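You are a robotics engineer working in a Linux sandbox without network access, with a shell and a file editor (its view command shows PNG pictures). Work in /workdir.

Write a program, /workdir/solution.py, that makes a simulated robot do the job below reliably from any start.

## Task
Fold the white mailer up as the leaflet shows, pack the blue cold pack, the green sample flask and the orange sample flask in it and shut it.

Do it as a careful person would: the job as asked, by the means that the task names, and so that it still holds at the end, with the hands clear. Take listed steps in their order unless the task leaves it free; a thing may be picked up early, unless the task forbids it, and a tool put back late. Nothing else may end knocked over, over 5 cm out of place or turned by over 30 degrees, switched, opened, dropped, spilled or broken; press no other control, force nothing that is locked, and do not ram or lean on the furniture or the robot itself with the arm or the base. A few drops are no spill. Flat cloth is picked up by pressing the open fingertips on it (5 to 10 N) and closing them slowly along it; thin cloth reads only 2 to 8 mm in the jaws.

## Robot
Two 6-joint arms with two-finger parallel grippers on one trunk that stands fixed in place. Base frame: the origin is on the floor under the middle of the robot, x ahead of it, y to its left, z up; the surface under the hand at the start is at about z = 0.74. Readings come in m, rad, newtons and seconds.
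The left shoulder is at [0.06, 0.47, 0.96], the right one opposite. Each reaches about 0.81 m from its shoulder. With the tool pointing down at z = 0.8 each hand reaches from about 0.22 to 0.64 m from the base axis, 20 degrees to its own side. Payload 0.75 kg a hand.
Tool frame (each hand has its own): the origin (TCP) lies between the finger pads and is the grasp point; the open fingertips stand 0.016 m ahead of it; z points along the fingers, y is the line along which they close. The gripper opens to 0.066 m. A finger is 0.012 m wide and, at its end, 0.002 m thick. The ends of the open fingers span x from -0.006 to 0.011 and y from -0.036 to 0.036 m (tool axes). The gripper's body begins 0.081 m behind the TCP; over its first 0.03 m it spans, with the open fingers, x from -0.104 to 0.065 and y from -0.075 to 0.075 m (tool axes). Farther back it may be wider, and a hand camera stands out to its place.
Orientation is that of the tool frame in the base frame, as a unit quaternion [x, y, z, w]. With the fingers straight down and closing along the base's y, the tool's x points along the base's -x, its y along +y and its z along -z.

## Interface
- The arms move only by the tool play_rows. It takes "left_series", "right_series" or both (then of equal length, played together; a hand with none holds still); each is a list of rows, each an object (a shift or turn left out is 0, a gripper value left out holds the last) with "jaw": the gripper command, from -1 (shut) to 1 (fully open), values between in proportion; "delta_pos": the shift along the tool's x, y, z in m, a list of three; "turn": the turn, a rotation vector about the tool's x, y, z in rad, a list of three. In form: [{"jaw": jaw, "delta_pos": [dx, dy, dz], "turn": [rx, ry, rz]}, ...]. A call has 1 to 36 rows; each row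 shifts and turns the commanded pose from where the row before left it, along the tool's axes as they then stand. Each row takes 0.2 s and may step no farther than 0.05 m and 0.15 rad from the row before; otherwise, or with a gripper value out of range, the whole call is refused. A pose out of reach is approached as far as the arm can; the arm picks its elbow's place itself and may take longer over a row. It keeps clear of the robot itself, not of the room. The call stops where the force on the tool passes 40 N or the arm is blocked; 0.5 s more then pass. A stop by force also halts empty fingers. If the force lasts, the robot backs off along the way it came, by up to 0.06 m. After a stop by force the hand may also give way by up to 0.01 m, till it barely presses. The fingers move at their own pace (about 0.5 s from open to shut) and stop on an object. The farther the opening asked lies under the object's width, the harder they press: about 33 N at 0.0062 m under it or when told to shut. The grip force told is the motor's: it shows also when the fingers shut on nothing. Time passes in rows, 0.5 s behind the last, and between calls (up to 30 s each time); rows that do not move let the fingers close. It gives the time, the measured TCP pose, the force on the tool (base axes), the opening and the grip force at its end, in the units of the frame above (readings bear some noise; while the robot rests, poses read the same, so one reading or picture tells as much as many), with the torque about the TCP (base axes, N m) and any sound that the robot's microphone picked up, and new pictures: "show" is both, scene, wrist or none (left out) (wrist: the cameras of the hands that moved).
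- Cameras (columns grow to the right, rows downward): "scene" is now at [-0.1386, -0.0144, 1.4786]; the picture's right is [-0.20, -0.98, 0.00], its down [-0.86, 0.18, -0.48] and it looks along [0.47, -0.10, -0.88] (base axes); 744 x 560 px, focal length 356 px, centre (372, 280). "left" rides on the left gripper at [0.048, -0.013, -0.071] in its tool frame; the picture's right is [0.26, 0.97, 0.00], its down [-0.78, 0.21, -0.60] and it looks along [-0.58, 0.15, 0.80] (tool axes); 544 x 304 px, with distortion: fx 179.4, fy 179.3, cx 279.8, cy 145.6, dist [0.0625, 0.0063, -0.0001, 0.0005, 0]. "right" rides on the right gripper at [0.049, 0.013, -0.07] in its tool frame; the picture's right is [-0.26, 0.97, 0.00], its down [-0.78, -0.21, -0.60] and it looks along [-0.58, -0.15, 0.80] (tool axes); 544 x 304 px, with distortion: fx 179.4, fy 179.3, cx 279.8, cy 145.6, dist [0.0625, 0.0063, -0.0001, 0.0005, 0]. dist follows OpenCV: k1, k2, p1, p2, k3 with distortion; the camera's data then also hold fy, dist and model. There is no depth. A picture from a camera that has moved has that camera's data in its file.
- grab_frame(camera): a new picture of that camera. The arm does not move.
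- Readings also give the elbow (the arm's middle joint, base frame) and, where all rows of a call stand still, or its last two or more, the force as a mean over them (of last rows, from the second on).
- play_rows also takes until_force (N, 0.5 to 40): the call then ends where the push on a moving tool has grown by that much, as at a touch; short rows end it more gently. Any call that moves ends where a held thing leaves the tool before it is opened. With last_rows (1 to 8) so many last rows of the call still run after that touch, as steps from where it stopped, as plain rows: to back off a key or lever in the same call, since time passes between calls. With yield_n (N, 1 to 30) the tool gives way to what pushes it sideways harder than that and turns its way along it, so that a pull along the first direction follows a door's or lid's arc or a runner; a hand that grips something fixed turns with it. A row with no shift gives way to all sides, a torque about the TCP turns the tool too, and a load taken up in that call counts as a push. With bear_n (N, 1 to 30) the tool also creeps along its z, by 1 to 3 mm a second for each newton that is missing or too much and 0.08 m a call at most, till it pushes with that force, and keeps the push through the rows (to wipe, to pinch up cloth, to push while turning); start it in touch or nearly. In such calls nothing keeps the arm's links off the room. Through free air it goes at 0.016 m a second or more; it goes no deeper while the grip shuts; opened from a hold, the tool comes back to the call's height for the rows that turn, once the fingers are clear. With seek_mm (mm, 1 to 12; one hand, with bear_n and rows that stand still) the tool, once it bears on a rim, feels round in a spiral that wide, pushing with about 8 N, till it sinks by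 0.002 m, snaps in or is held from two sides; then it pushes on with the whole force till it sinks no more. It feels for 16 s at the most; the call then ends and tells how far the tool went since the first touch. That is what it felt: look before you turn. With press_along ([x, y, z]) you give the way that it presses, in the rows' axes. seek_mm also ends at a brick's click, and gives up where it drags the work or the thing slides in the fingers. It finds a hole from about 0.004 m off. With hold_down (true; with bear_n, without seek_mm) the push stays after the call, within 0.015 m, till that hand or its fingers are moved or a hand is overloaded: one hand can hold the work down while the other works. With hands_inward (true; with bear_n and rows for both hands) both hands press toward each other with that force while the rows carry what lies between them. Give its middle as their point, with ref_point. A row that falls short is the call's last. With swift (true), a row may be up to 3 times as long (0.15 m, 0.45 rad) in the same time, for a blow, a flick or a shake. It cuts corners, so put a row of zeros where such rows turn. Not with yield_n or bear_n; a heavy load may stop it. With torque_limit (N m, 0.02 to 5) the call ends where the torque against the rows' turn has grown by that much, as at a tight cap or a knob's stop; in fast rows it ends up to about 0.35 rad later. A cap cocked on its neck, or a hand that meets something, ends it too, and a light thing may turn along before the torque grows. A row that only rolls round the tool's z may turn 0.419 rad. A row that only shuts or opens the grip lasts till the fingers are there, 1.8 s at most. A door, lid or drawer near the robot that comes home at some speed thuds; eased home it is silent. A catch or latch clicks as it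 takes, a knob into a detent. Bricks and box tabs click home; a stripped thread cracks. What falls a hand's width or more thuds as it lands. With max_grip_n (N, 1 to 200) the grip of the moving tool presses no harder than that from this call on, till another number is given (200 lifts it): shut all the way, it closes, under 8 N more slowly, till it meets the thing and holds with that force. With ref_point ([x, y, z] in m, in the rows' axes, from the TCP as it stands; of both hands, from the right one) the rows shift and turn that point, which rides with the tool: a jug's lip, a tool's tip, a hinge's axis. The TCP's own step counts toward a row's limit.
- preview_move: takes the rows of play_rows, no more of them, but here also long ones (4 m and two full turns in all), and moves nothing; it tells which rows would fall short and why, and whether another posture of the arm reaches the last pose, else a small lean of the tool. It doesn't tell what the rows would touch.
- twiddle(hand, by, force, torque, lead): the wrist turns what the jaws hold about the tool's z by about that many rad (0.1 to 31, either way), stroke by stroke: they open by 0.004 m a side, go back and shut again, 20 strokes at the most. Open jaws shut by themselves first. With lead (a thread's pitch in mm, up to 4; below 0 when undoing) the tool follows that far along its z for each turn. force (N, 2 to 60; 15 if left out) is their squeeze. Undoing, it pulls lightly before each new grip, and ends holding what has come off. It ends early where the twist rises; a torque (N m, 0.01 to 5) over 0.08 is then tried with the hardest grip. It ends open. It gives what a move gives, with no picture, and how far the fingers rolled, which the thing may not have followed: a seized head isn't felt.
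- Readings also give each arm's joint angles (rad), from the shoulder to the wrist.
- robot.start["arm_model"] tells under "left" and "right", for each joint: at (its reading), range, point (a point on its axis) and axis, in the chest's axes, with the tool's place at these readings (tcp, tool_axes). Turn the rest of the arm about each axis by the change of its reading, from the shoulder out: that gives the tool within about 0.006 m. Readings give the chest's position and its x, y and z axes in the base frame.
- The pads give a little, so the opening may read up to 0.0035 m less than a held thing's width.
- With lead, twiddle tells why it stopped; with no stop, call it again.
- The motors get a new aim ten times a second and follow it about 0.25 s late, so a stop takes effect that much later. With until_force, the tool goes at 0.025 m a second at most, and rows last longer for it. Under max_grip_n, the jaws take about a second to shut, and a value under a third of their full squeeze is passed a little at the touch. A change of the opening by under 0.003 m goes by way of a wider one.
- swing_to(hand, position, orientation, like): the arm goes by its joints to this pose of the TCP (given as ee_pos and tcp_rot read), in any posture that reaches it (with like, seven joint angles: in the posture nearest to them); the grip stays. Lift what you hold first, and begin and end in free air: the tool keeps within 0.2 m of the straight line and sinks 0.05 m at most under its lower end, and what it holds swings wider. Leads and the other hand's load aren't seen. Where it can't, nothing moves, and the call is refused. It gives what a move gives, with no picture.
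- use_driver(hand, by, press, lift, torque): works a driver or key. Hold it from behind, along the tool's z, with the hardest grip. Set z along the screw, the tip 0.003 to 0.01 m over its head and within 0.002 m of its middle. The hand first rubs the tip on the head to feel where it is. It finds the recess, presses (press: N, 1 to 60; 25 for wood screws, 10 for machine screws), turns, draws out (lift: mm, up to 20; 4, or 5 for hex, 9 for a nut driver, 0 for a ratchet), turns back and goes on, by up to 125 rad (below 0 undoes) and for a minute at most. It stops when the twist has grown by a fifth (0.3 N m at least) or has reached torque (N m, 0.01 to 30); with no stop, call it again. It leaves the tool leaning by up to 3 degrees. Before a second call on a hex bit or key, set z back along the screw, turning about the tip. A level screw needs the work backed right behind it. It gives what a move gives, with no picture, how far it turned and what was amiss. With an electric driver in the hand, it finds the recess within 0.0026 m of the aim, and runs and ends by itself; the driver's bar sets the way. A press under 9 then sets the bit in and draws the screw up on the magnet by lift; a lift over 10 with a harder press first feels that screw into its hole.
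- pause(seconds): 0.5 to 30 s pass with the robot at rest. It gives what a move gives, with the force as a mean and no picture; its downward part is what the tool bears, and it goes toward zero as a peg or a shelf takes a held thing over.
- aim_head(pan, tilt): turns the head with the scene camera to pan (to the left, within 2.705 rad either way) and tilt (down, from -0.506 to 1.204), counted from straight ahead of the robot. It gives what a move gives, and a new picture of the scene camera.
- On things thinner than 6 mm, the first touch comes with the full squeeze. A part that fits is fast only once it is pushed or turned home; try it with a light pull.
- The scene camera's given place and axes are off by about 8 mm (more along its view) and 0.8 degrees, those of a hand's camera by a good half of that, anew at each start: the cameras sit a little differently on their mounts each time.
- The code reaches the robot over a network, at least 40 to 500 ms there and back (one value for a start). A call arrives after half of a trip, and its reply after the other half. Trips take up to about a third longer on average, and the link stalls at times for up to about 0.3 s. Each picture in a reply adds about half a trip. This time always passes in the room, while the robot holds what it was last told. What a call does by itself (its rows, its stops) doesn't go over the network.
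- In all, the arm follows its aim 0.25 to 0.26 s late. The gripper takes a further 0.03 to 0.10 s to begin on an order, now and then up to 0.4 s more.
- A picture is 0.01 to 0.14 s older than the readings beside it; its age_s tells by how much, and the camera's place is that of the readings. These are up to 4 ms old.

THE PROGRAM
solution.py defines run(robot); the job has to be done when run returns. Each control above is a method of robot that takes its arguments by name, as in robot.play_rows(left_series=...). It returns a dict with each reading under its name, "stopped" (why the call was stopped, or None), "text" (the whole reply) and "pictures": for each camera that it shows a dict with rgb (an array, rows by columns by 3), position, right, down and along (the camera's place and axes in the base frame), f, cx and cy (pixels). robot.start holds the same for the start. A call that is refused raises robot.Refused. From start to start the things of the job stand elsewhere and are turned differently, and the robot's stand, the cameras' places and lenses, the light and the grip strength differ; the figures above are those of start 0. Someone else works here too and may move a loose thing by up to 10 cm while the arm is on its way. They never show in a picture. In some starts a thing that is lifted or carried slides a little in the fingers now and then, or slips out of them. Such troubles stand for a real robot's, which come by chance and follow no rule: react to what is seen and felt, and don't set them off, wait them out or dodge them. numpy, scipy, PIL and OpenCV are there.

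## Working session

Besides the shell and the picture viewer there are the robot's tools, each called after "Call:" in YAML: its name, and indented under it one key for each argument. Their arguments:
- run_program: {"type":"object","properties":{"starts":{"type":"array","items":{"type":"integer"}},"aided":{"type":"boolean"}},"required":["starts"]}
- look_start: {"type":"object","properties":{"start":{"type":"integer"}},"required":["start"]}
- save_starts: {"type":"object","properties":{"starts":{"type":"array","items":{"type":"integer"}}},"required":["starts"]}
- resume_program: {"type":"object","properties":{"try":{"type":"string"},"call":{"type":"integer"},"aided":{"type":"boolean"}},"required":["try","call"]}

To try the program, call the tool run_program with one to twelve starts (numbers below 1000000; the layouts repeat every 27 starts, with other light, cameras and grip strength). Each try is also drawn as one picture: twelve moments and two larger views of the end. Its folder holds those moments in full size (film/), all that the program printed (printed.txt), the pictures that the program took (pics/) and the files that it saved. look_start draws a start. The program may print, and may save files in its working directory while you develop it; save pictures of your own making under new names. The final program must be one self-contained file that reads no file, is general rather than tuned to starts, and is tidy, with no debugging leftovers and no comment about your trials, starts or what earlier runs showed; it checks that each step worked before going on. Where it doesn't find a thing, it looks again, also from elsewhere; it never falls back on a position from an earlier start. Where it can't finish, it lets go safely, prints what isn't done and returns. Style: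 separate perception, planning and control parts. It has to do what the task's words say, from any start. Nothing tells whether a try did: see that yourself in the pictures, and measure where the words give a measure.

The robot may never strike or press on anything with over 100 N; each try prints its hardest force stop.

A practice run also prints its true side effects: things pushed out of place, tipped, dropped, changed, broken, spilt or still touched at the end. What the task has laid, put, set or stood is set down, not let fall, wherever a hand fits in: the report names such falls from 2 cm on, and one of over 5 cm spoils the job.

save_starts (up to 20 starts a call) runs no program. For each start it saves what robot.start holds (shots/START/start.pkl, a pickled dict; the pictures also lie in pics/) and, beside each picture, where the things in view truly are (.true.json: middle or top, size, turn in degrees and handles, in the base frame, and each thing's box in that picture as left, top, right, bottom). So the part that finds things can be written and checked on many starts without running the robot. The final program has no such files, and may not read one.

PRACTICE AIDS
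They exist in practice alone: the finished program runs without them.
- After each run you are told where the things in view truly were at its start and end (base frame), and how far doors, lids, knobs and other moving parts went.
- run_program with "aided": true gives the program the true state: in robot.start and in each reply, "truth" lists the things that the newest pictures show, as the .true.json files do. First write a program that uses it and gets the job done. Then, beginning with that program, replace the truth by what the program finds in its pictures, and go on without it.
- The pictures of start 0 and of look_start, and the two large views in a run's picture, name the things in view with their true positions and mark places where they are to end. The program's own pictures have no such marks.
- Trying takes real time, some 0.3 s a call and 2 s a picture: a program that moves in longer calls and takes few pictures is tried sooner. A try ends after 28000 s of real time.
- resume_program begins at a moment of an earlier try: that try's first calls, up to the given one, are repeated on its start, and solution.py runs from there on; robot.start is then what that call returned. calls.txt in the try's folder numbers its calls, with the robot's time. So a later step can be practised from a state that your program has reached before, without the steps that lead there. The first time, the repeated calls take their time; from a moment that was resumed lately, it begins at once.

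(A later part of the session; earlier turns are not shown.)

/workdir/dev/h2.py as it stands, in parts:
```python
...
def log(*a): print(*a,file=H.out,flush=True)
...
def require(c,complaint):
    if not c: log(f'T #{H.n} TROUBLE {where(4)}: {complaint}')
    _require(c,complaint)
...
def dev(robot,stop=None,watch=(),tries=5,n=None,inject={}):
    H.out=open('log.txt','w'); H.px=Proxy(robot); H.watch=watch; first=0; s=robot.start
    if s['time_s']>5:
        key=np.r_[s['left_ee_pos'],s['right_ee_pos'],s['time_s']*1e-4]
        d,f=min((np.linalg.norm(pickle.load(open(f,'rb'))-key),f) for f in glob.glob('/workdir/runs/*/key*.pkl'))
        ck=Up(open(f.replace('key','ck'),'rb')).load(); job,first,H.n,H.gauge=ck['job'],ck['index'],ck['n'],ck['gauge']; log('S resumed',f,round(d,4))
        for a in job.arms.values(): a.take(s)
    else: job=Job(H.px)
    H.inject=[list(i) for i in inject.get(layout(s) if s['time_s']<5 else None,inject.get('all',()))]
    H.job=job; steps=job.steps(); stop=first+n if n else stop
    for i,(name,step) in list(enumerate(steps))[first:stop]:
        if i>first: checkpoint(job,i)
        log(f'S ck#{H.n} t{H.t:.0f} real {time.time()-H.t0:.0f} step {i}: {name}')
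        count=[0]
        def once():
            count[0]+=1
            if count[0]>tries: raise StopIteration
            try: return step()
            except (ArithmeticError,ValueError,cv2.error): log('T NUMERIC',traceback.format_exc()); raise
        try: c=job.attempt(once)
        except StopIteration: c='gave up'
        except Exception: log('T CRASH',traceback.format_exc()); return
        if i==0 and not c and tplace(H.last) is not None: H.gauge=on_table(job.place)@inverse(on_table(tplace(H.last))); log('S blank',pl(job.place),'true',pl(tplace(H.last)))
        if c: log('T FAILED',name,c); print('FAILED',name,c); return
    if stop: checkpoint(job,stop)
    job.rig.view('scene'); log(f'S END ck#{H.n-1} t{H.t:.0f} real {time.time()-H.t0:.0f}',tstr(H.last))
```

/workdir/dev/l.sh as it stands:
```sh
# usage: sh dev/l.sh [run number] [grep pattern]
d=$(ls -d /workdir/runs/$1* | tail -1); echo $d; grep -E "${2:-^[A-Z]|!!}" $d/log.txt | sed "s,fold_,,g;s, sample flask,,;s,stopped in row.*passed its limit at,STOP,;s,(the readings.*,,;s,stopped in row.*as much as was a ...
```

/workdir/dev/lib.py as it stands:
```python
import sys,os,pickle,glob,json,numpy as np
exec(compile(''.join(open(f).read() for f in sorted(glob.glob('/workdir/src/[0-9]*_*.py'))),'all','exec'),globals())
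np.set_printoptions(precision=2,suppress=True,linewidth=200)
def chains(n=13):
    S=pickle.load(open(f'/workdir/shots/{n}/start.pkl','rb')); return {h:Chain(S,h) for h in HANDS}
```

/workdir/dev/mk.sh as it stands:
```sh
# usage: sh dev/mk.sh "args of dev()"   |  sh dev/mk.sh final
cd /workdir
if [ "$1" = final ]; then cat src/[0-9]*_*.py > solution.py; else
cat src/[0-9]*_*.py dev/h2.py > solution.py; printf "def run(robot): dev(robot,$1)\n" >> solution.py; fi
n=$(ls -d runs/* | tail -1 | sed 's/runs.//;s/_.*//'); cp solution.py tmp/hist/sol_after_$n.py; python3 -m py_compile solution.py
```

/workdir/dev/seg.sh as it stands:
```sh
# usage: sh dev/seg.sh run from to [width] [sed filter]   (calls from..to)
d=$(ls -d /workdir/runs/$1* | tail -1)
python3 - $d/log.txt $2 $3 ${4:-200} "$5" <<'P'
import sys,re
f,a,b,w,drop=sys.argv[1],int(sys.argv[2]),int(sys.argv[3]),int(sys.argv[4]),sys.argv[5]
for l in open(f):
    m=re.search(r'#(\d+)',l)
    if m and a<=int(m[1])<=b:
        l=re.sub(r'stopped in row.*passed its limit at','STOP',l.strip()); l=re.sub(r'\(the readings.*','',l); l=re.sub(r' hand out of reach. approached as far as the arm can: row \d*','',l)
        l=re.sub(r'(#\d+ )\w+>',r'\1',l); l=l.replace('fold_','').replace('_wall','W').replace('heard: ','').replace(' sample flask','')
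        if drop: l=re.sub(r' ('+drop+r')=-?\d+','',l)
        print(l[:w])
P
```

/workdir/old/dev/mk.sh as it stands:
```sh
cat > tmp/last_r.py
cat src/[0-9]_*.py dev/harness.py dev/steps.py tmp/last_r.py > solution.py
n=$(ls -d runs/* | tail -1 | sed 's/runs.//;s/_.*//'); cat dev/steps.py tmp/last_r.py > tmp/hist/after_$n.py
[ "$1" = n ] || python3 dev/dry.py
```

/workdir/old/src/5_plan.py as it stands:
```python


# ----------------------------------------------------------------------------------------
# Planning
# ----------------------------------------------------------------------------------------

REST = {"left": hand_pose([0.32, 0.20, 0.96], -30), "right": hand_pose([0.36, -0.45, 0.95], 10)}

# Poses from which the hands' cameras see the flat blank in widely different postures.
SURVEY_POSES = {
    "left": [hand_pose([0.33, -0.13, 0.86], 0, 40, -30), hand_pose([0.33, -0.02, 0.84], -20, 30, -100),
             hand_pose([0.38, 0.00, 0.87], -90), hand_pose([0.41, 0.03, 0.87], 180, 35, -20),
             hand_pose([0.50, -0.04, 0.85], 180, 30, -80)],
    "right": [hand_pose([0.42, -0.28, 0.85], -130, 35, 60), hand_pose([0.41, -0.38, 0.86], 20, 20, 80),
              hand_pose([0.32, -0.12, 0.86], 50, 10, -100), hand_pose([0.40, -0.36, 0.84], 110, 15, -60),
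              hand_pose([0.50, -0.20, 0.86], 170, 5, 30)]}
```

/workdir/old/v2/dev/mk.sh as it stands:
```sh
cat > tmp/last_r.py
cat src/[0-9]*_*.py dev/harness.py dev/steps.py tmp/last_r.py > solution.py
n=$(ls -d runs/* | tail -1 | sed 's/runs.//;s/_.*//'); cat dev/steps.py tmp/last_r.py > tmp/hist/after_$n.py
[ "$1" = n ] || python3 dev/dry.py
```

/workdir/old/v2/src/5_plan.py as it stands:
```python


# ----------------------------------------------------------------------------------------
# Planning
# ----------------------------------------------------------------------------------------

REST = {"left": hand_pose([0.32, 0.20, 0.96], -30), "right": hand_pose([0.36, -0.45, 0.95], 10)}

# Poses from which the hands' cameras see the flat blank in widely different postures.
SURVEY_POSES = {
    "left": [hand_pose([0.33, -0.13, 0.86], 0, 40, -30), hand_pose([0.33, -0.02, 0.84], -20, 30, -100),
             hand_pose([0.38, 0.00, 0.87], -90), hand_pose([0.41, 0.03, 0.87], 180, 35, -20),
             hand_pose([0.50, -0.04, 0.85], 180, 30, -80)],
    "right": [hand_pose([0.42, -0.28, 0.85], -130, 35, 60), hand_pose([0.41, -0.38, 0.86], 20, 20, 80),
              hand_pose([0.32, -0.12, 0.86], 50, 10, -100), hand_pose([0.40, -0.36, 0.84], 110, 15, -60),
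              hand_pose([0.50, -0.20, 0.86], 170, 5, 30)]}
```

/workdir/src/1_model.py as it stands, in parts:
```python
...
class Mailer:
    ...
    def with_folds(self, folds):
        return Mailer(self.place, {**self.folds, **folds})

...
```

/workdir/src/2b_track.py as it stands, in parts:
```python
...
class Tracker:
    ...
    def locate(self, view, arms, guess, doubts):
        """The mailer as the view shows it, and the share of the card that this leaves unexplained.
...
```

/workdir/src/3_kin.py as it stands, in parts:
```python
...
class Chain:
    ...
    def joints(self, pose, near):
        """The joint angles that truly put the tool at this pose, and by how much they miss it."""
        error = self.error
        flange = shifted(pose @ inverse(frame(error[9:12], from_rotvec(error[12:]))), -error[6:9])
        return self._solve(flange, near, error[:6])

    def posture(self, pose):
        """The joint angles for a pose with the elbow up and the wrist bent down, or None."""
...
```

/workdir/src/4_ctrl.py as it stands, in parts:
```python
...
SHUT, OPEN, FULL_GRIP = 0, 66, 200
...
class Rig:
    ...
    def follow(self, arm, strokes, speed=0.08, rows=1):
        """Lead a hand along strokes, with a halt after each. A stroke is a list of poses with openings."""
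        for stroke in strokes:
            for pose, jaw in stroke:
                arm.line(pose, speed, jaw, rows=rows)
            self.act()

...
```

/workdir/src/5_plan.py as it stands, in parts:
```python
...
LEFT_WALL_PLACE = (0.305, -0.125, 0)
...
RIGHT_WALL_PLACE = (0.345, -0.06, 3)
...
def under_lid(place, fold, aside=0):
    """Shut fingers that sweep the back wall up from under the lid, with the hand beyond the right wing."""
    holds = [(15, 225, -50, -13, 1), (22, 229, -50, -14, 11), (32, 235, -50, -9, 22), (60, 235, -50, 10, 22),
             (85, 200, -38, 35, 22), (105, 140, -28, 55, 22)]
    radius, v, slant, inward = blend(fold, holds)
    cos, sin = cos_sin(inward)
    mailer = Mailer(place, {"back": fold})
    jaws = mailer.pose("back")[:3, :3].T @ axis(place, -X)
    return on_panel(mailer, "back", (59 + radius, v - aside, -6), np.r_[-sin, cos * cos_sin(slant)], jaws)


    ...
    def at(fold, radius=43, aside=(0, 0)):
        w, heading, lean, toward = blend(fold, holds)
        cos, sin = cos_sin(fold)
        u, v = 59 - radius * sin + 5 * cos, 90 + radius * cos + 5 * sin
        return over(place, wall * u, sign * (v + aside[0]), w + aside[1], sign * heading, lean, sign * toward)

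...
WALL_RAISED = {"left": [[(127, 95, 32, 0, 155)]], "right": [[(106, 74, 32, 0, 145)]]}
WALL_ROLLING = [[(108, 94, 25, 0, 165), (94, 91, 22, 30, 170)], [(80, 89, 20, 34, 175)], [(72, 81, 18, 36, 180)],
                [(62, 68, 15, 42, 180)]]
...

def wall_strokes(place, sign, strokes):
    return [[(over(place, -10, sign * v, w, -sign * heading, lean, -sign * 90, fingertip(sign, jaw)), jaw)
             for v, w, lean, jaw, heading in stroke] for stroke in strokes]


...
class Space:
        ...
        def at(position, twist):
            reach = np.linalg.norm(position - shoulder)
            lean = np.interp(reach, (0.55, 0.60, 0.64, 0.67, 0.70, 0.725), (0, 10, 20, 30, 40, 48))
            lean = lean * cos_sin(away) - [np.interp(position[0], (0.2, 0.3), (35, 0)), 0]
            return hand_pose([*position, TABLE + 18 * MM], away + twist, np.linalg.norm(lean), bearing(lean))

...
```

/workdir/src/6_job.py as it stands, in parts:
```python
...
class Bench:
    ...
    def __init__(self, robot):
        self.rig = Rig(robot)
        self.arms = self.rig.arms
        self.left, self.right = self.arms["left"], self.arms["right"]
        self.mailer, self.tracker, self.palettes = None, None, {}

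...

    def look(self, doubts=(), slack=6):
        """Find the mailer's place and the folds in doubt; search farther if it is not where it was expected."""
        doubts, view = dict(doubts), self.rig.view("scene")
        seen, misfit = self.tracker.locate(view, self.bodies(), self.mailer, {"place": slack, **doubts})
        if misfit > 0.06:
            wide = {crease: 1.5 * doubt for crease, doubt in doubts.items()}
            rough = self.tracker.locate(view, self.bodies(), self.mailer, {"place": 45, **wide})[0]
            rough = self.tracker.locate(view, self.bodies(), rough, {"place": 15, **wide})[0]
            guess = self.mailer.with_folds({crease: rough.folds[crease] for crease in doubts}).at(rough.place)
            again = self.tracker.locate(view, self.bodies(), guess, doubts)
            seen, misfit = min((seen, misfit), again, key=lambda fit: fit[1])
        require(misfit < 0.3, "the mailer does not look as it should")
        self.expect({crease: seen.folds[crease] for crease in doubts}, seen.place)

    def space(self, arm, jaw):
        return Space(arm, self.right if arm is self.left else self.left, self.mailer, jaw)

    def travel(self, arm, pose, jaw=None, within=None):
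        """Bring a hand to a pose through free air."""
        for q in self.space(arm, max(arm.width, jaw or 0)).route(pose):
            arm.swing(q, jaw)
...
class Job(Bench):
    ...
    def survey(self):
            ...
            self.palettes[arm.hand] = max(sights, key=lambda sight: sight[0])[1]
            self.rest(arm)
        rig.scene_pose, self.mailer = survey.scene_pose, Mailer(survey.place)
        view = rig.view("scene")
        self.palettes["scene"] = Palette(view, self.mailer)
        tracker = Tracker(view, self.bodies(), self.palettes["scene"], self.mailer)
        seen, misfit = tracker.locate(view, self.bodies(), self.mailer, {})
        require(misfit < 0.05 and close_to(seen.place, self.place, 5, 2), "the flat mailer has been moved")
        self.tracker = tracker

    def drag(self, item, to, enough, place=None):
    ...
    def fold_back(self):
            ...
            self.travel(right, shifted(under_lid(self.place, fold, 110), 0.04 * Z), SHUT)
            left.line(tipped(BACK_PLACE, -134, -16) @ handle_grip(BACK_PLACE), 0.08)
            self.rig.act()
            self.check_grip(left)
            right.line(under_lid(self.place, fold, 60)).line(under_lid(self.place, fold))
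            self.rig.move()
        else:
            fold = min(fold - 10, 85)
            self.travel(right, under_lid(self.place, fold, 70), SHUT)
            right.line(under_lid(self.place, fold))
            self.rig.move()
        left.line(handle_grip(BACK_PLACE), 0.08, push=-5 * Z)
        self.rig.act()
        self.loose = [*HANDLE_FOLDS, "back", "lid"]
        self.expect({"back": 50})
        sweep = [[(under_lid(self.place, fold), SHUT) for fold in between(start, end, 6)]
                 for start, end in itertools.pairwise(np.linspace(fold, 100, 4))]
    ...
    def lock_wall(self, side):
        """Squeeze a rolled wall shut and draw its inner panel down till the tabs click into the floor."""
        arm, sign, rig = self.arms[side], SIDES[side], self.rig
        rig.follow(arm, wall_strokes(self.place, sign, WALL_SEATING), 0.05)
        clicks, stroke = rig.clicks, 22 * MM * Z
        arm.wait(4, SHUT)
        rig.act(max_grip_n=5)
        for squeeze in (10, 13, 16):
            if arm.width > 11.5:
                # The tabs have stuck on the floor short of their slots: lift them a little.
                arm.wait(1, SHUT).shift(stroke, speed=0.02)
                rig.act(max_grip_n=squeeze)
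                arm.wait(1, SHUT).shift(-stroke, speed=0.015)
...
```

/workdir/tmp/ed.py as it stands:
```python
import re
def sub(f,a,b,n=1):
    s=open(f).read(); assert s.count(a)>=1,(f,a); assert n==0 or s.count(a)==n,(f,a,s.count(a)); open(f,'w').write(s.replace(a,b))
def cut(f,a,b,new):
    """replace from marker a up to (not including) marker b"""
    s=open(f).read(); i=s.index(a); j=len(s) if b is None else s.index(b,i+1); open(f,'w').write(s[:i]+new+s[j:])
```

```bash
cd /workdir; cat > tmp/e.py <<'E'
exec(open('/workdir/tmp/ed.py').read())
cut('src/5_plan.py','    holds = [(15, 225, -50, -13, 1)','    radius, v, slant','''    holds = [(15, 225, -50, -12, 1), (22, 228, -42, -12, 12), (32, 229, -26, -5, 24), (45, 229, -14, 10, 24),
             (60, 226, -10, 22, 24), (85, 196, -16, 38, 22), (105, 140, -24, 55, 22)]
''')
sub('src/6_job.py','under_lid(self.place, fold, 70), SHUT)','under_lid(self.place, fold, 90), SHUT)')
cut('src/6_job.py','    def look(self, doubts=(), slack=6):','    def space(self','''    def look(self, doubts=(), slack=6):
        """Find the mailer's place and the folds in doubt. It may also be as it was last seen, or lie farther off."""
        doubts, view, bodies = dict(doubts), self.rig.view("scene"), self.bodies()

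        def fit(guess, slack, widening=1):
            spreads = {"place": slack, **{crease: widening * doubt for crease, doubt in doubts.items()}}
            seen, misfit = self.tracker.locate(view, bodies, guess, spreads)
            return misfit, guess.with_folds({crease: seen.folds[crease] for crease in doubts}).at(seen.place)

        first, others = fit(self.mailer, slack), []
        if first[0] > 0.006:
            others.append(fit(self.last_seen.at(self.place), slack))
        if min(misfit for misfit, _ in (first, *others)) > 0.03:
            rough = fit(fit(self.mailer, 45, 1.5)[1], 15, 1.5)[1]
            others.append(fit(rough, 6))
        misfit, seen = min([first, *(other for other in others if other[0] < first[0] / 2)], key=lambda fit: fit[0])
        require(misfit < 0.3, "the mailer does not look as it should")
        self.mailer = self.last_seen = seen

''')
sub('src/6_job.py','self.mailer, self.tracker, self.palettes = None, None, {}','self.mailer, self.last_seen, self.tracker, self.palettes = None, None, None, {}')
sub('src/6_job.py','''        self.tracker = tracker
''','''        self.tracker, self.last_seen = tracker, self.mailer
''')
sub('dev/h2.py',"log('S resumed',f,round(d,4))","log('S resumed',f,round(d,4)); job.__dict__.setdefault('last_seen',job.mailer)")
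E
python3 tmp/e.py; sh dev/seg.sh 102_start5 186 248 175 'RBe|RFe|lid|Lw|Rw|flap|Ri|Rt|Ro|F' | grep -v route | cut -c1-175
```

```text
#186 raise_leftW L3 [23 111 110] e[3 1 -2] F[8 -7 -4] w65.8
#187 raise_leftW L1 [19 113 110] e[8 3 -2] F[9 -6 -4] w65.8
#188 raise_leftW L5 [32 156 96] e[-1 0 -2] F[4 -4 -6] w65.8
#189 raise_leftW L3 [0 155 92] e[0 -1 0] F[5 -6 -6] w0.0
#190 raise_leftW L9 [-11 130 84] e[-1 2 -2] F[-5 10 2] w0.0
L #191 t355 leftW>raise_leftW (307 -123 1.3) err (2 -1 -0.9) B=87/87 Lo=66/69 mis 0.002 | LFe=89 LBe=87 Li=26
#192 rollW L3 [-10 109 85] e[3 1 0] F[-5 8 2] w29.8
#193 rollW L2 [-7 101 83] e[4 5 0] F[-5 13 4] w33.3
#194 rollW L1 [-3 92 78] e[7 3 3] F[-3 8 4] w38.4
#195 rollW L2 [-4 83 66] e[6 1 3] F[-4 12 4] w41.7
#196 rollW L2 [-10 72 43] e[0 -3 2] F[-5 11 3] w49.9
#197 rollW L2 [-10 74 21] e[0 -3 1] F[-5 14 2] w46.0
L #198 t364 leftW>rollW (310 -124 -0.3) err (4 -0 -1.3) B=87/87 mis 0.0 | Li=71
#199 lockW L2 [-7 85 21] e[-4 -2 -5] F[7 -18 -5] w40.2 (306 -123 1.4) B=87 LBe=89 Lo=89 Lt=76 Li=84
#200 lockW L2 [-5 95 31] e[-2 -3 -3] F[-1 4 -1] w50.4 (306 -122 1.4) B=87 LBe=89 Lo=89 Lt=73 Li=89
#201 lockW L2 [-6 97 18] e[-3 -3 1] F[1 -4 3] w62.8 (306 -122 1.4) B=87 LBe=89 Lo=89 Lt=76 Li=87
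#202 lockW L4 [-5 90 15] e[-7 -5 -2] F[-3 0 1] w8.9 (303 -118 2.5) B=87 LBe=90 Lo=90 Lt=70 Li=110
#203 lockW L5 [-3 93 32] e[-5 -1 -7] F[0 -3 -7] w18.1 (303 -116 2.5) B=87 LBe=90 Lo=90 Lt=68 Li=112
#204 lockW L12 [-1 90 23] e[-2 -5 6] F[-1 1 8] w10.0 (303 -117 2.3) B=87 LBe=90 Lo=90 Lt=70 Li=110
#205 lockW L5 [-1 93 33] e[-3 -1 -6] F[0 -5 -6] w17.9 (303 -117 2.5) B=87 LBe=90 Lo=90 Lt=67 Li=112
#206 lockW L12 [0 90 32] e[0 -5 15] F[-4 5 18] w8.6 (304 -118 1.9) B=86 LBe=90 Lo=90 Lt=67 Li=113
#207 lockW L5 [0 92 34] e[-1 -2 -5] F[4 -12 -5] w18.0 (303 -117 2.3) B=86 LBe=90 Lo=90 Lt=66 Li=111
#208 lockW L12 [2 90 22] e[0 -5 5] F[-1 -1 7] w10.1 (303 -117 2.5) B=86 LBe=90 Lo=90 Lt=69 Li=111
#209 lockW L5 [3 94 101] e[1 0 -6] F[-1 -1 -4] w44.7 (303 -117 2.5) B=86 LBe=84 Lo=50 Lt=42 Li=68
L #210 t397 leftW>lockW>checkW (306 -118 1.6) err (3 -1 -1.0) Lo=49/50 Lt=92/42 Li=90/68 mis 0.0 | LBe=84
T #210 TROUBLE leftW>lockW>checkW: the left wall has sprung back
#211 let_go L5 [-1 92 152] e[1 1 -9] F[-3 6 -4] w65.6
#212 let_go R5 [-58 -85 89] e[0 -3 -4] F[2 3 -5] w27.0
#213 travel L22 [23 317 222] e[0 0 2] F[6 -8 2] w65.6
#214 travel R14 [41 -335 203] e[-4 -2 -7] F[-8 0 -3] w65.8
L #215 t413  (327 -115 7.5) err (1 -1 -0.6)/nan B=82/nan Lo=48/49 Lt=52/42 Li=58/68 LFe=90/nan LBe=90/81 mis 0.0 |
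L #216 t413 leftW>take_front (328 -116 7.6) err (1 -2 -0.5)/nan mis 0.0 | LBe=81 Lt=42 Li=68
#217 travel R14 [-79 -82 89] e[1 -3 -3] F[2 1 4] w65.8
#218 take_front R4 [-82 -62 34] e[0 -4 -2] F[-4 -4 4] w65.8
#219 take_front R2 [-82 -60 34] e[0 -2 -2] F[-4 -4 3] w24.3
#220 pinch R6 [-76 -57 44] e[6 1 1] F[4 3 -6] w3.4
#221 settle_front R2 [-79 -61 43] e[3 -3 0] F[2 2 0] w3.4
L #222 t426 leftW>take_front>settle_front (315 -119 6.4) err (2 0 -0.6)/85 B=80/80 Li=59/67 mis 0.0 | LFe=82
#223 slide_by_front R4 [-80 -59 43] e[4 -4 0] F[8 5 0] w3.4
L #224 t429 leftW>slide_by_front (303 -124 1.9) err (2 -0 -0.6) mis 0.0 | LFe=82 Li=67
#225 travel L22 [-10 125 102] e[0 1 -1] F[-1 2 2] w65.6
#226 rollW L1 [-10 124 102] e[0 0 -1] F[1 -1 2] w65.6
#227 rollW L3 [-9 124 69] e[1 0 1] F[2 -1 3] w65.6
#228 rollW L3 [-8 93 65] e[2 1 -1] F[-5 10 3] w65.5
#229 rollW L2 [-8 75 62] e[2 -5 12] F[-4 10 9] w58.7
#230 rollW L2 [-3 69 65] e[7 -6 24] F[-7 19 19] w54.0
T #230 TROUBLE leftW>rollW: the left wall does not roll over
#231 let_go L4 [-3 80 119] e[1 1 -5] F[0 -2 -5] w66.0
#232 let_go R4 [-61 -85 97] e[2 -2 -2] F[3 4 -3] w28.1
#233 travel L21 [29 323 220] e[1 0 0] F[7 -7 1] w66.0
#234 travel R12 [43 -328 207] e[-3 0 -3] F[-1 0 -5] w66.1
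L #235 t455  (323 -127 5.2) err (-0 -1 -0.4)/nan B=84/nan Lo=50/50 Lt=38/27 Li=56/67 LFe=90/nan LBe=90/nan mis 0.001 |
L #236 t455 leftW>take_front (323 -127 5.2) err (-0 -1 -0.4)/nan mis 0.001 | Lt=27 Li=67
#237 travel R13 [-78 -82 89] e[2 -3 -3] F[2 0 5] w66.1
#238 take_front R4 [-81 -60 34] e[1 -2 -2] F[-4 -5 4] w66.1
#239 take_front R2 [-81 -59 34] e[1 -1 -2] F[-4 -4 5] w24.4
#240 pinch R6 [-76 -56 46] e[6 2 3] F[5 4 -6] w2.7
#241 settle_front R2 [-79 -59 44] e[3 -1 1] F[2 3 1] w2.8
L #242 t469 leftW>take_front>settle_front (308 -129 5.2) err (3 -0 -0.5)/85 B=82/83 Li=56/nan mis 0.0 | LFe=82 LBe=82
#243 travel L21 [-9 124 103] e[1 0 0] F[1 -1 4] w66.0
#244 rollW L1 [-10 124 102] e[0 0 -1] F[-2 3 2] w66.0
#245 rollW L3 [-11 124 69] e[-1 0 1] F[1 -2 5] w66.0
#246 rollW L3 [-9 93 65] e[1 1 -1] F[-4 10 3] w66.0
#247 rollW L2 [-9 74 61] e[1 -6 11] F[-3 8 7] w58.9
#248 rollW L2 [-8 67 61] e[2 -8 20] F[-6 15 17] w53.6
T #248 TROUBLE leftW>rollW: the left wall does not roll over
```

```bash
cd /workdir; for s in 0 1 10 14; do echo "== $s"; grep -E "^ +#[0-9]+ .*lock_wall [LR]" runs/102_start$s/log.txt | head -28 | sed -E 's/fold_//; s/_wall>lock_wall//; s/ (RBe|RFe|LBe|LFe|lid|Lw|Rw|flap|B|F)=-?[0-9]+//g; s/\([-0-9 .]*\)//; s/heard: //' | awk '{ if ($2=="right") gsub(/L[oti]=[0-9-]+ ?/,""); else gsub(/R[oti]=[0-9-]+ ?/,""); print }' | cut -c1-120 | awk 'BEGIN{c=0;p=""} { if ($2!=p) {c=0;p=$2}; c++; if (c>=3 && c<=10) print }'; done
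```

```text
== 0
 #196 left L2 [-6 98 20] e[0 -3 3] F[1 -2 4] w62.7  Lo=89 Lt=98 Li=63
 #197 left L4 [-5 87 17] e[-8 -7 0] F[-5 4 2] w37.2  Lo=89 Lt=96 Li=67
 #198 left L7 [-4 85 32] e[-8 -6 -7] F[-1 -7 -2] w21.0  Lo=89 Lt=84 Li=83
 #199 left L9 [-3 87 25] e[-4 -7 8] F[-5 4 10] w18.6  Lo=89 Lt=77 Li=94
 #200 left L7 [-3 90 31] e[-3 -3 -8] F[8 -21 -9] w8.8  tilt 2 Lo=90 Lt=70 Li=110 
 #201 left L9 [-3 91 25] e[-2 -4 8] F[-1 0 8] w9.5  Lo=90 Lt=80 Li=100 !! click, click
 #202 left L5 [-1 97 101] e[0 1 -6] F[-1 0 -5] w45.3  Lo=90 Lt=80 Li=99
 #204 left L3 [-2 89 88] e[1 -1 2] F[0 -2 3] w0.0  Lo=90 Lt=80 Li=99
 #260 right R2 [-8 -97 16] e[0 1 -1] F[1 4 4] w61.7  Ri=69
 #261 right R4 [-9 -83 15] e[-6 7 -2] F[-2 5 2] w25.2  Ri=81
 #262 right R7 [-8 -85 33] e[-5 1 -6] F[-2 2 -6] w12.8  tilt 6 Ri=106
 #263 right R9 [-6 -89 20] e[0 2 3] F[1 3 13] w8.4  Ri=100 !! click, click
 #264 right R5 [-6 -93 99] e[0 -2 -8] F[-1 -1 -5] w44.6  Ro=90 Rt=80 Ri=99
 #266 right R3 [-1 -89 83] e[1 -1 -3] F[1 3 3] w0.0  Rt=80 Ri=99
 #267 right R1 [-2 -89 84] e[0 -1 -2] F[4 7 -4] w0.0  Rt=80 Ri=99
== 1
 #191 left L2 [-6 97 19] e[0 -4 2] F[0 -3 4] w62.1  Lo=89 Lt=98 Li=64
 #192 left L4 [-5 86 16] e[-6 -9 -1] F[-2 -1 1] w37.3  Lo=89 Lt=96 Li=67
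 #213 left L2 [-5 89 20] e[1 0 -6] F[6 -14 -6] w40.1  Lo=90 Lt=70 Li=107
 #214 left L2 [-4 101 28] e[2 1 -6] F[-2 7 -2] w49.9  Lo=90 Lt=70 Li=107
 #215 left L2 [-4 101 16] e[2 -1 -1] F[0 -2 3] w62.1  Lo=90 Lt=70 Li=107
 #216 left L4 [-3 91 14] e[-5 -5 -3] F[-6 5 1] w10.8  Lo=90 Lt=72 Li=108
 #217 left L5 [-2 94 32] e[-4 -1 -7] F[1 -3 -7] w18.3  tilt 2 Lo=90 Lt=73 Li=107 
 #218 left L12 [-2 90 27] e[-3 -7 10] F[-2 0 13] w9.0  Lo=90 Lt=76 Li=104
== 10
 #175 left L2 [-4 95 21] e[-1 -4 4] F[1 -4 3] w61.7  Lo=89 Lt=98 Li=61
 #176 left L4 [-2 84 18] e[-7 -8 1] F[-3 1 1] w31.5  Lo=89 Lt=97 Li=66
 #177 left L7 [-4 86 29] e[-6 -4 -10] F[3 -8 -9] w18.0  tilt 3 Lo=89 Lt=75 Li=97 
 #178 left L9 [-2 90 23] e[-1 -5 6] F[-3 2 8] w14.0  Lo=90 Lt=70 Li=105
 #179 left L7 [-3 90 30] e[-2 -2 -9] F[1 -5 -9] w8.8  tilt 2 Lo=90 Lt=70 Li=110 
 #180 left L9 [-2 91 23] e[-1 -4 6] F[0 -1 7] w9.2  Lo=90 Lt=76 Li=104
 #181 left L5 [-1 96 32] e[0 1 -7] F[0 -3 -7] w18.9  Lo=90 Lt=80 Li=101
 #182 left L12 [-1 91 34] e[1 -5 17] F[-1 -2 18] w8.9  Lo=90 Lt=79 Li=101
== 14
 #230 left L2 [-3 95 20] e[2 -5 3] F[1 -4 4] w61.7  Lo=89 Lt=76 Li=84
 #231 left L4 [-3 91 15] e[-4 -4 -2] F[-5 6 2] w9.4  Lo=90 Lt=69 Li=111
 #232 left L5 [-2 95 32] e[-2 0 -7] F[-1 -1 -7] w18.3  Lo=90 Lt=68 Li=112
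 #233 left L12 [-1 91 26] e[1 -5 9] F[0 -3 9] w9.9  Lo=90 Lt=69 Li=111
 #234 left L5 [-1 95 33] e[0 -1 -6] F[2 -7 -6] w19.0  Lo=90 Lt=68 Li=112
 #235 left L12 [-2 91 33] e[1 -6 16] F[-3 5 16] w9.1  Lo=90 Lt=67 Li=112
 #236 left L5 [-2 95 34] e[-1 -2 -5] F[2 -7 -7] w18.0  Lo=90 Lt=68 Li=112
 #237 left L12 [-1 91 24] e[0 -5 7] F[-1 1 6] w10.1  Lo=90 Lt=70 Li=110
```

```bash
cd /workdir; cat > tmp/e.py <<'E'
exec(open('/workdir/tmp/ed.py').read())
cut('src/5_plan.py','WALL_ROLLING = ','def wall_strokes','''WALL_ROLLING = [[(108, 94, 25, 0, 165), (94, 91, 22, 30, 170)], [(80, 89, 20, 34, 175)], [(73, 81, 18, 32, 180)],
                [(75, 69, 12, 25, 180)], [(74, 55, 4, 23, 180)]]
WALL_ROLLING_AGAIN = [[(95, 125, 30, 66, 170)], [(92, 92, 30, 66, 170)], [(40, 88, 30, 66, 175)], [(44, 64, 20, 56, 180)],
                      [(58, 46, 8, 40, 180)]]
WALL_LOWERING = [[(66, 36, 0, 31, 180)], [(60, 18, 0, 38, 180)]]


''')
sub('src/6_job.py','''        rig.follow(arm, wall_strokes(self.place, sign, WALL_SEATING), 0.05)
''','''        rig.follow(arm, wall_strokes(self.place, sign, WALL_SEATING), 0.05)
''')
sub('src/5_plan.py','''WALL_LOWERING = [[(66, 36, 0, 31, 180)], [(60, 18, 0, 38, 180)]]
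''','''WALL_LOWERING = [[(66, 36, 0, 31, 180)], [(60, 18, 0, 38, 180)]]
WALL_SEATING = [[(64, 16, -3, 46, 180)]]
''')
E
python3 tmp/e.py; cat > tmp/t.py <<'E'
exec(open('/workdir/dev/lib.py').read())
C=chains()
for h,P,s in (('left',LEFT_WALL_PLACE,1),('right',RIGHT_WALL_PLACE,-1)):
  for hd in (160,170,180):
    p=wall_strokes(P,s,[[(95,125,30,66,hd)]])[0][0][0]; print(h,hd,C[h].posture(p))
  q=C[h].posture(wall_strokes(P,s,WALL_ROLLING)[0][0][0])
  for st in wall_strokes(P,s,WALL_ROLLING+WALL_LOWERING+WALL_SEATING):
    q,m=C[h].joints(st[-1][0],q); print('  ',q,round(m,4))
E
python3 tmp/t.py; sh dev/l.sh 102_start5 '^S' 100; sh dev/l.sh 102_start14 '^S' 100;  sh dev/seg.sh 102_start1 290 334 150 'RBe|RFe|lid|Lw|Rw|flap|L.|F|B' | grep -E '^T' 
```

```text
left 160 [ 1.03  0.43  1.74  0.5   0.57 -2.13]
left 170 [ 1.02  0.44  1.74  0.51  0.57 -2.32]
left 180 [ 1.01  0.44  1.73  0.51  0.58 -2.51]
   [ 1.06  0.56  1.55  0.28  0.71 -2.1 ] 0.0
   [ 1.08  0.61  1.47  0.23  0.77 -2.12] 0.0
   [ 1.09  0.66  1.39  0.2   0.82 -2.17] 0.0
   [ 1.11  0.73  1.27  0.11  0.95 -2.09] 0.0
   [ 1.13  0.85  1.08  0.03  1.15 -2.02] 0.0
   [ 1.15  0.95  0.94 -0.    1.25 -1.99] 0.0
   [ 1.15  0.99  0.93 -0.    1.23 -1.99] 0.0
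   [ 1.15  1.    0.9  -0.02  1.29 -1.98] 0.0
right 160 [ 0.58  0.17  2.17  0.76  0.67 -2.84]
right 170 None
right 180 None
   [ 0.67  0.27  2.06  0.53  0.65 -2.75] 0.0
   [ 0.71  0.3   2.01  0.45  0.66 -2.73] 0.0
   [ 0.74  0.34  1.97  0.39  0.67 -2.75] 0.0
   [ 0.78  0.38  1.91  0.24  0.72 -2.58] 0.0
   [ 0.84  0.45  1.82  0.07  0.82 -2.4 ] 0.0
   [ 0.87  0.52  1.76 -0.    0.85 -2.32] 0.0
   [ 0.88  0.57  1.76 -0.    0.81 -2.32] 0.0
   [ 0.88  0.58  1.75 -0.05  0.86 -2.28] 0.0
/workdir/runs/102_start5
S ck#0 t0 real 1 step 0: find the flat mailer
S blank (252 -188 12.1) true (253 -186 12.0)
S ck#28 t69 real 91 step 1: make room for the folding
S ck#47 t97 real 136 step 2: take hold of the blank
S ck#78 t144 real 232 step 3: fold up the back wall
S ck#136 t252 real 378 step 4: fold up the front wall
S ck#154 t284 real 423 step 5: fold the left wall over its ears
/workdir/runs/102_start14
S ck#0 t0 real 1 step 0: find the flat mailer
S blank (295 -210 -0.2) true (305 -209 0.0)
S ck#28 t76 real 95 step 1: make room for the folding
S ck#47 t108 real 139 step 2: take hold of the blank
S ck#70 t149 real 209 step 3: fold up the back wall
S ck#165 t353 real 443 step 4: fold up the front wall
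S ck#183 t389 real 496 step 5: fold the left wall over its ears
```

```bash
cd /workdir; sed -i 's/WALL_ROLLING_AGAIN = \[\[(95, 125, 30, 66, 170)\], \[(92, 92, 30, 66, 170)\], \[(40, 88, 30, 66, 175)\], \[(44, 64, 20, 56, 180)\],/WALL_ROLLING_AGAIN = [[(95, 125, 30, 66, 160)], [(92, 92, 30, 66, 162)], [(40, 88, 30, 66, 168)], [(44, 64, 20, 56, 175)],/' src/5_plan.py; sh dev/mk.sh "watch=('roll_wall','lock_wall'),n=2,tries=2"
cat > dev/w.sh <<'E'
# usage: sh dev/w.sh run  : wall rolling/locking lines, short
d=$(ls -d /workdir/runs/$1* | tail -1); echo $d
grep -E "^ +#[0-9]+ .*(lock|roll)_wall [LR]|^T" $d/log.txt | sed -E 's/fold_//; s/_wall>(lock|roll)_wall/.\1/; s/ (lid|Lw|Rw|flap|B|F)=-?[0-9]+//g; s/\([-0-9 .]*\)//; s/heard: //; s/ [LR][BF]e=(8[5-9]|90)//g' | awk '{ if ($2 ~ /^right/) gsub(/L[oti]=[0-9-]+ ?/,""); else gsub(/R([oti]|Be|Fe)=[0-9-]+ ?/,""); if ($0 !~ /w0\.[0-9]/) print }' | sed 's/left/l/;s/right/r/;s/  */ /g' | cut -c1-${2:-110}
E
```

```text
(no output)
```

Call:
resume_program:
  try: "102_start5"
  call: 154
  aided: true

```text
start 5: the program ran to its end; ended at 318 s after 21 calls; force stops 2, the hardest at 45 N; side effects: none; picture: runs/104_start5/film.png
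truly, at the start (base frame, m): white mailer middle [0.253, -0.186, 0.741], turned -78.0 degrees; blue cold pack middle [0.399, 0.07, 0.748], turned -16.0 degrees; white mailer inside top [0.257, -0.185, 0.743], turned -78.0 degrees; green sample flask middle [0.589, 0.01, 0.749], turned -73.0 degrees; orange sample flask middle [0.437, -0.397, 0.749], turned -132.0 degrees; white mailer left back ear middle [0.321, -0.052, 0.741], turned to 0.0 degrees (shut 90.0, open 0.0); white mailer left wall top middle [0.216, -0.019, 0.741], turned to 0.0 degrees (shut 90.0, open 0.0); white mailer left outer wall middle [0.225, -0.058, 0.741], turned to -0.0 degrees (shut 90.0, open 0.0); white mailer left inner wall middle [0.207, 0.021, 0.741], turned to 0.0 degrees (shut 90.0, open 0.0); white mailer left lid wing middle [0.416, -0.038, 0.741], turned to 0.0 degrees (shut 90.0, open 0.0); white mailer back wall middle [0.348, -0.165, 0.741], turned to -0.0 degrees (shut 90.0, open 0.0); white mailer right back ear middle [0.371, -0.279, 0.741], turned to 0.0 degrees (shut 90.0, open 0.0); white mailer right outer wall middle [0.282, -0.314, 0.741], turned to -0.0 degrees (shut 90.0, open 0.0); white mailer lid middle [0.44, -0.145, 0.741], turned to -0.0 degrees (shut 90.0, open 0.0); white mailer right wall top middle [0.29, -0.354, 0.741], turned to 0.0 degrees (shut 90.0, open 0.0); white mailer right inner wall middle [0.299, -0.393, 0.741], turned to 0.0 degrees (shut 90.0, open 0.0)
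truly, at the end (base frame, m): white mailer middle [0.304, -0.217, 0.742], turned -88.0 degrees; blue cold pack middle [0.414, 0.116, 0.748], turned -16.0 degrees; white mailer inside top [0.308, -0.217, 0.743], turned -88.0 degrees; green sample flask middle [0.589, 0.01, 0.749], turned -73.0 degrees; orange sample flask middle [0.471, -0.454, 0.749], turned -132.0 degrees; white mailer right lid wing middle [0.437, -0.322, 0.819], turned to -10.8 degrees (shut 90.0, open 0.0); white mailer right back ear middle [0.401, -0.33, 0.751], turned to 1.0 degrees (shut 90.0, open 0.0); white mailer right inner wall middle [0.311, -0.429, 0.742], turned to -0.2 degrees (shut 90.0, open 0.0); white mailer right wall top middle [0.31, -0.389, 0.742], turned to -0.1 degrees (shut 90.0, open 0.0); white mailer right outer wall middle [0.308, -0.348, 0.742], turned to 0.1 degrees (shut 90.0, open 0.0); white mailer tuck flap middle [0.445, -0.213, 0.899], turned to -53.0 degrees (shut 90.0, open 0.0); white mailer lid middle [0.428, -0.213, 0.818], turned to 81.8 degrees (shut 90.0, open 0.0); yellow cream spout middle [0.291, 0.262, 0.76], turned -55.0 degrees; white mailer back wall middle [0.399, -0.214, 0.751], turned to 15.4 degrees (shut 90.0, open 0.0); white mailer right front ear middle [0.213, -0.337, 0.742], turned to -0.0 degrees (shut 90.0, open 0.0); milk tank middle [0.515, 0.245, 0.782], turned -90.0 degrees
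truly, parts that move: white mailer left back ear turns from 90 (shut) to 0 (open) degrees: 0 at the start, -11.5 to 22 on the way, 6.7 at the end; white mailer left wall top turns from 90 (shut) to 0 (open) degrees: 0 at the start, -5.5 to 14.2 on the way, 0.8 at the end; white mailer left outer wall turns from 90 (shut) to 0 (open) degrees: -0 at the start, -4.8 to 39.7 on the way, 15.3 at the end; white mailer left inner wall turns from 90 (shut) to 0 (open) degrees: 0 at the start, 0 to 39.7 on the way, 18.7 at the end; white mailer left lid wing turns from 90 (shut) to 0 (open) degrees: 0 at the start, -26.6 to 0.1 on the way, -10.9 at the end; white mailer back wall turns from 90 (shut) to 0 (open) degrees: -0 at the start, -1.1 to 89 on the way, 15.4 at the end; white mailer right back ear turns from 90 (shut) to 0 (open) degrees: 0 at the start, -1.4 to 4.6 on the way, 1 at the end; white mailer right outer wall turns from 90 (shut) to 0 (open) degrees: -0 at the start, -1.4 to 0.3 on the way, 0.1 at the end
FAILED fold up the back wall gave up
```

```bash
cd /workdir; sh dev/w.sh 104_start5
```

```text
/workdir/runs/104_start5
T #71 TROUBLE back>slide_by_handle>check_grip: the l hand has no proper hold of the blank's end
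T #86 TROUBLE back>take_handle>pinch>check_grip: the l hand has no proper hold of the blank's end
T FAILED fold up the back wall gave up
```

```bash
cd /workdir; sh dev/mk.sh "watch=('roll_wall','lock_wall','fold_back'),stop=7,tries=3,inject={1:[('lock_wall',2,'left'),('lock_wall',2,'right')]}"
```

```text
(no output)
```

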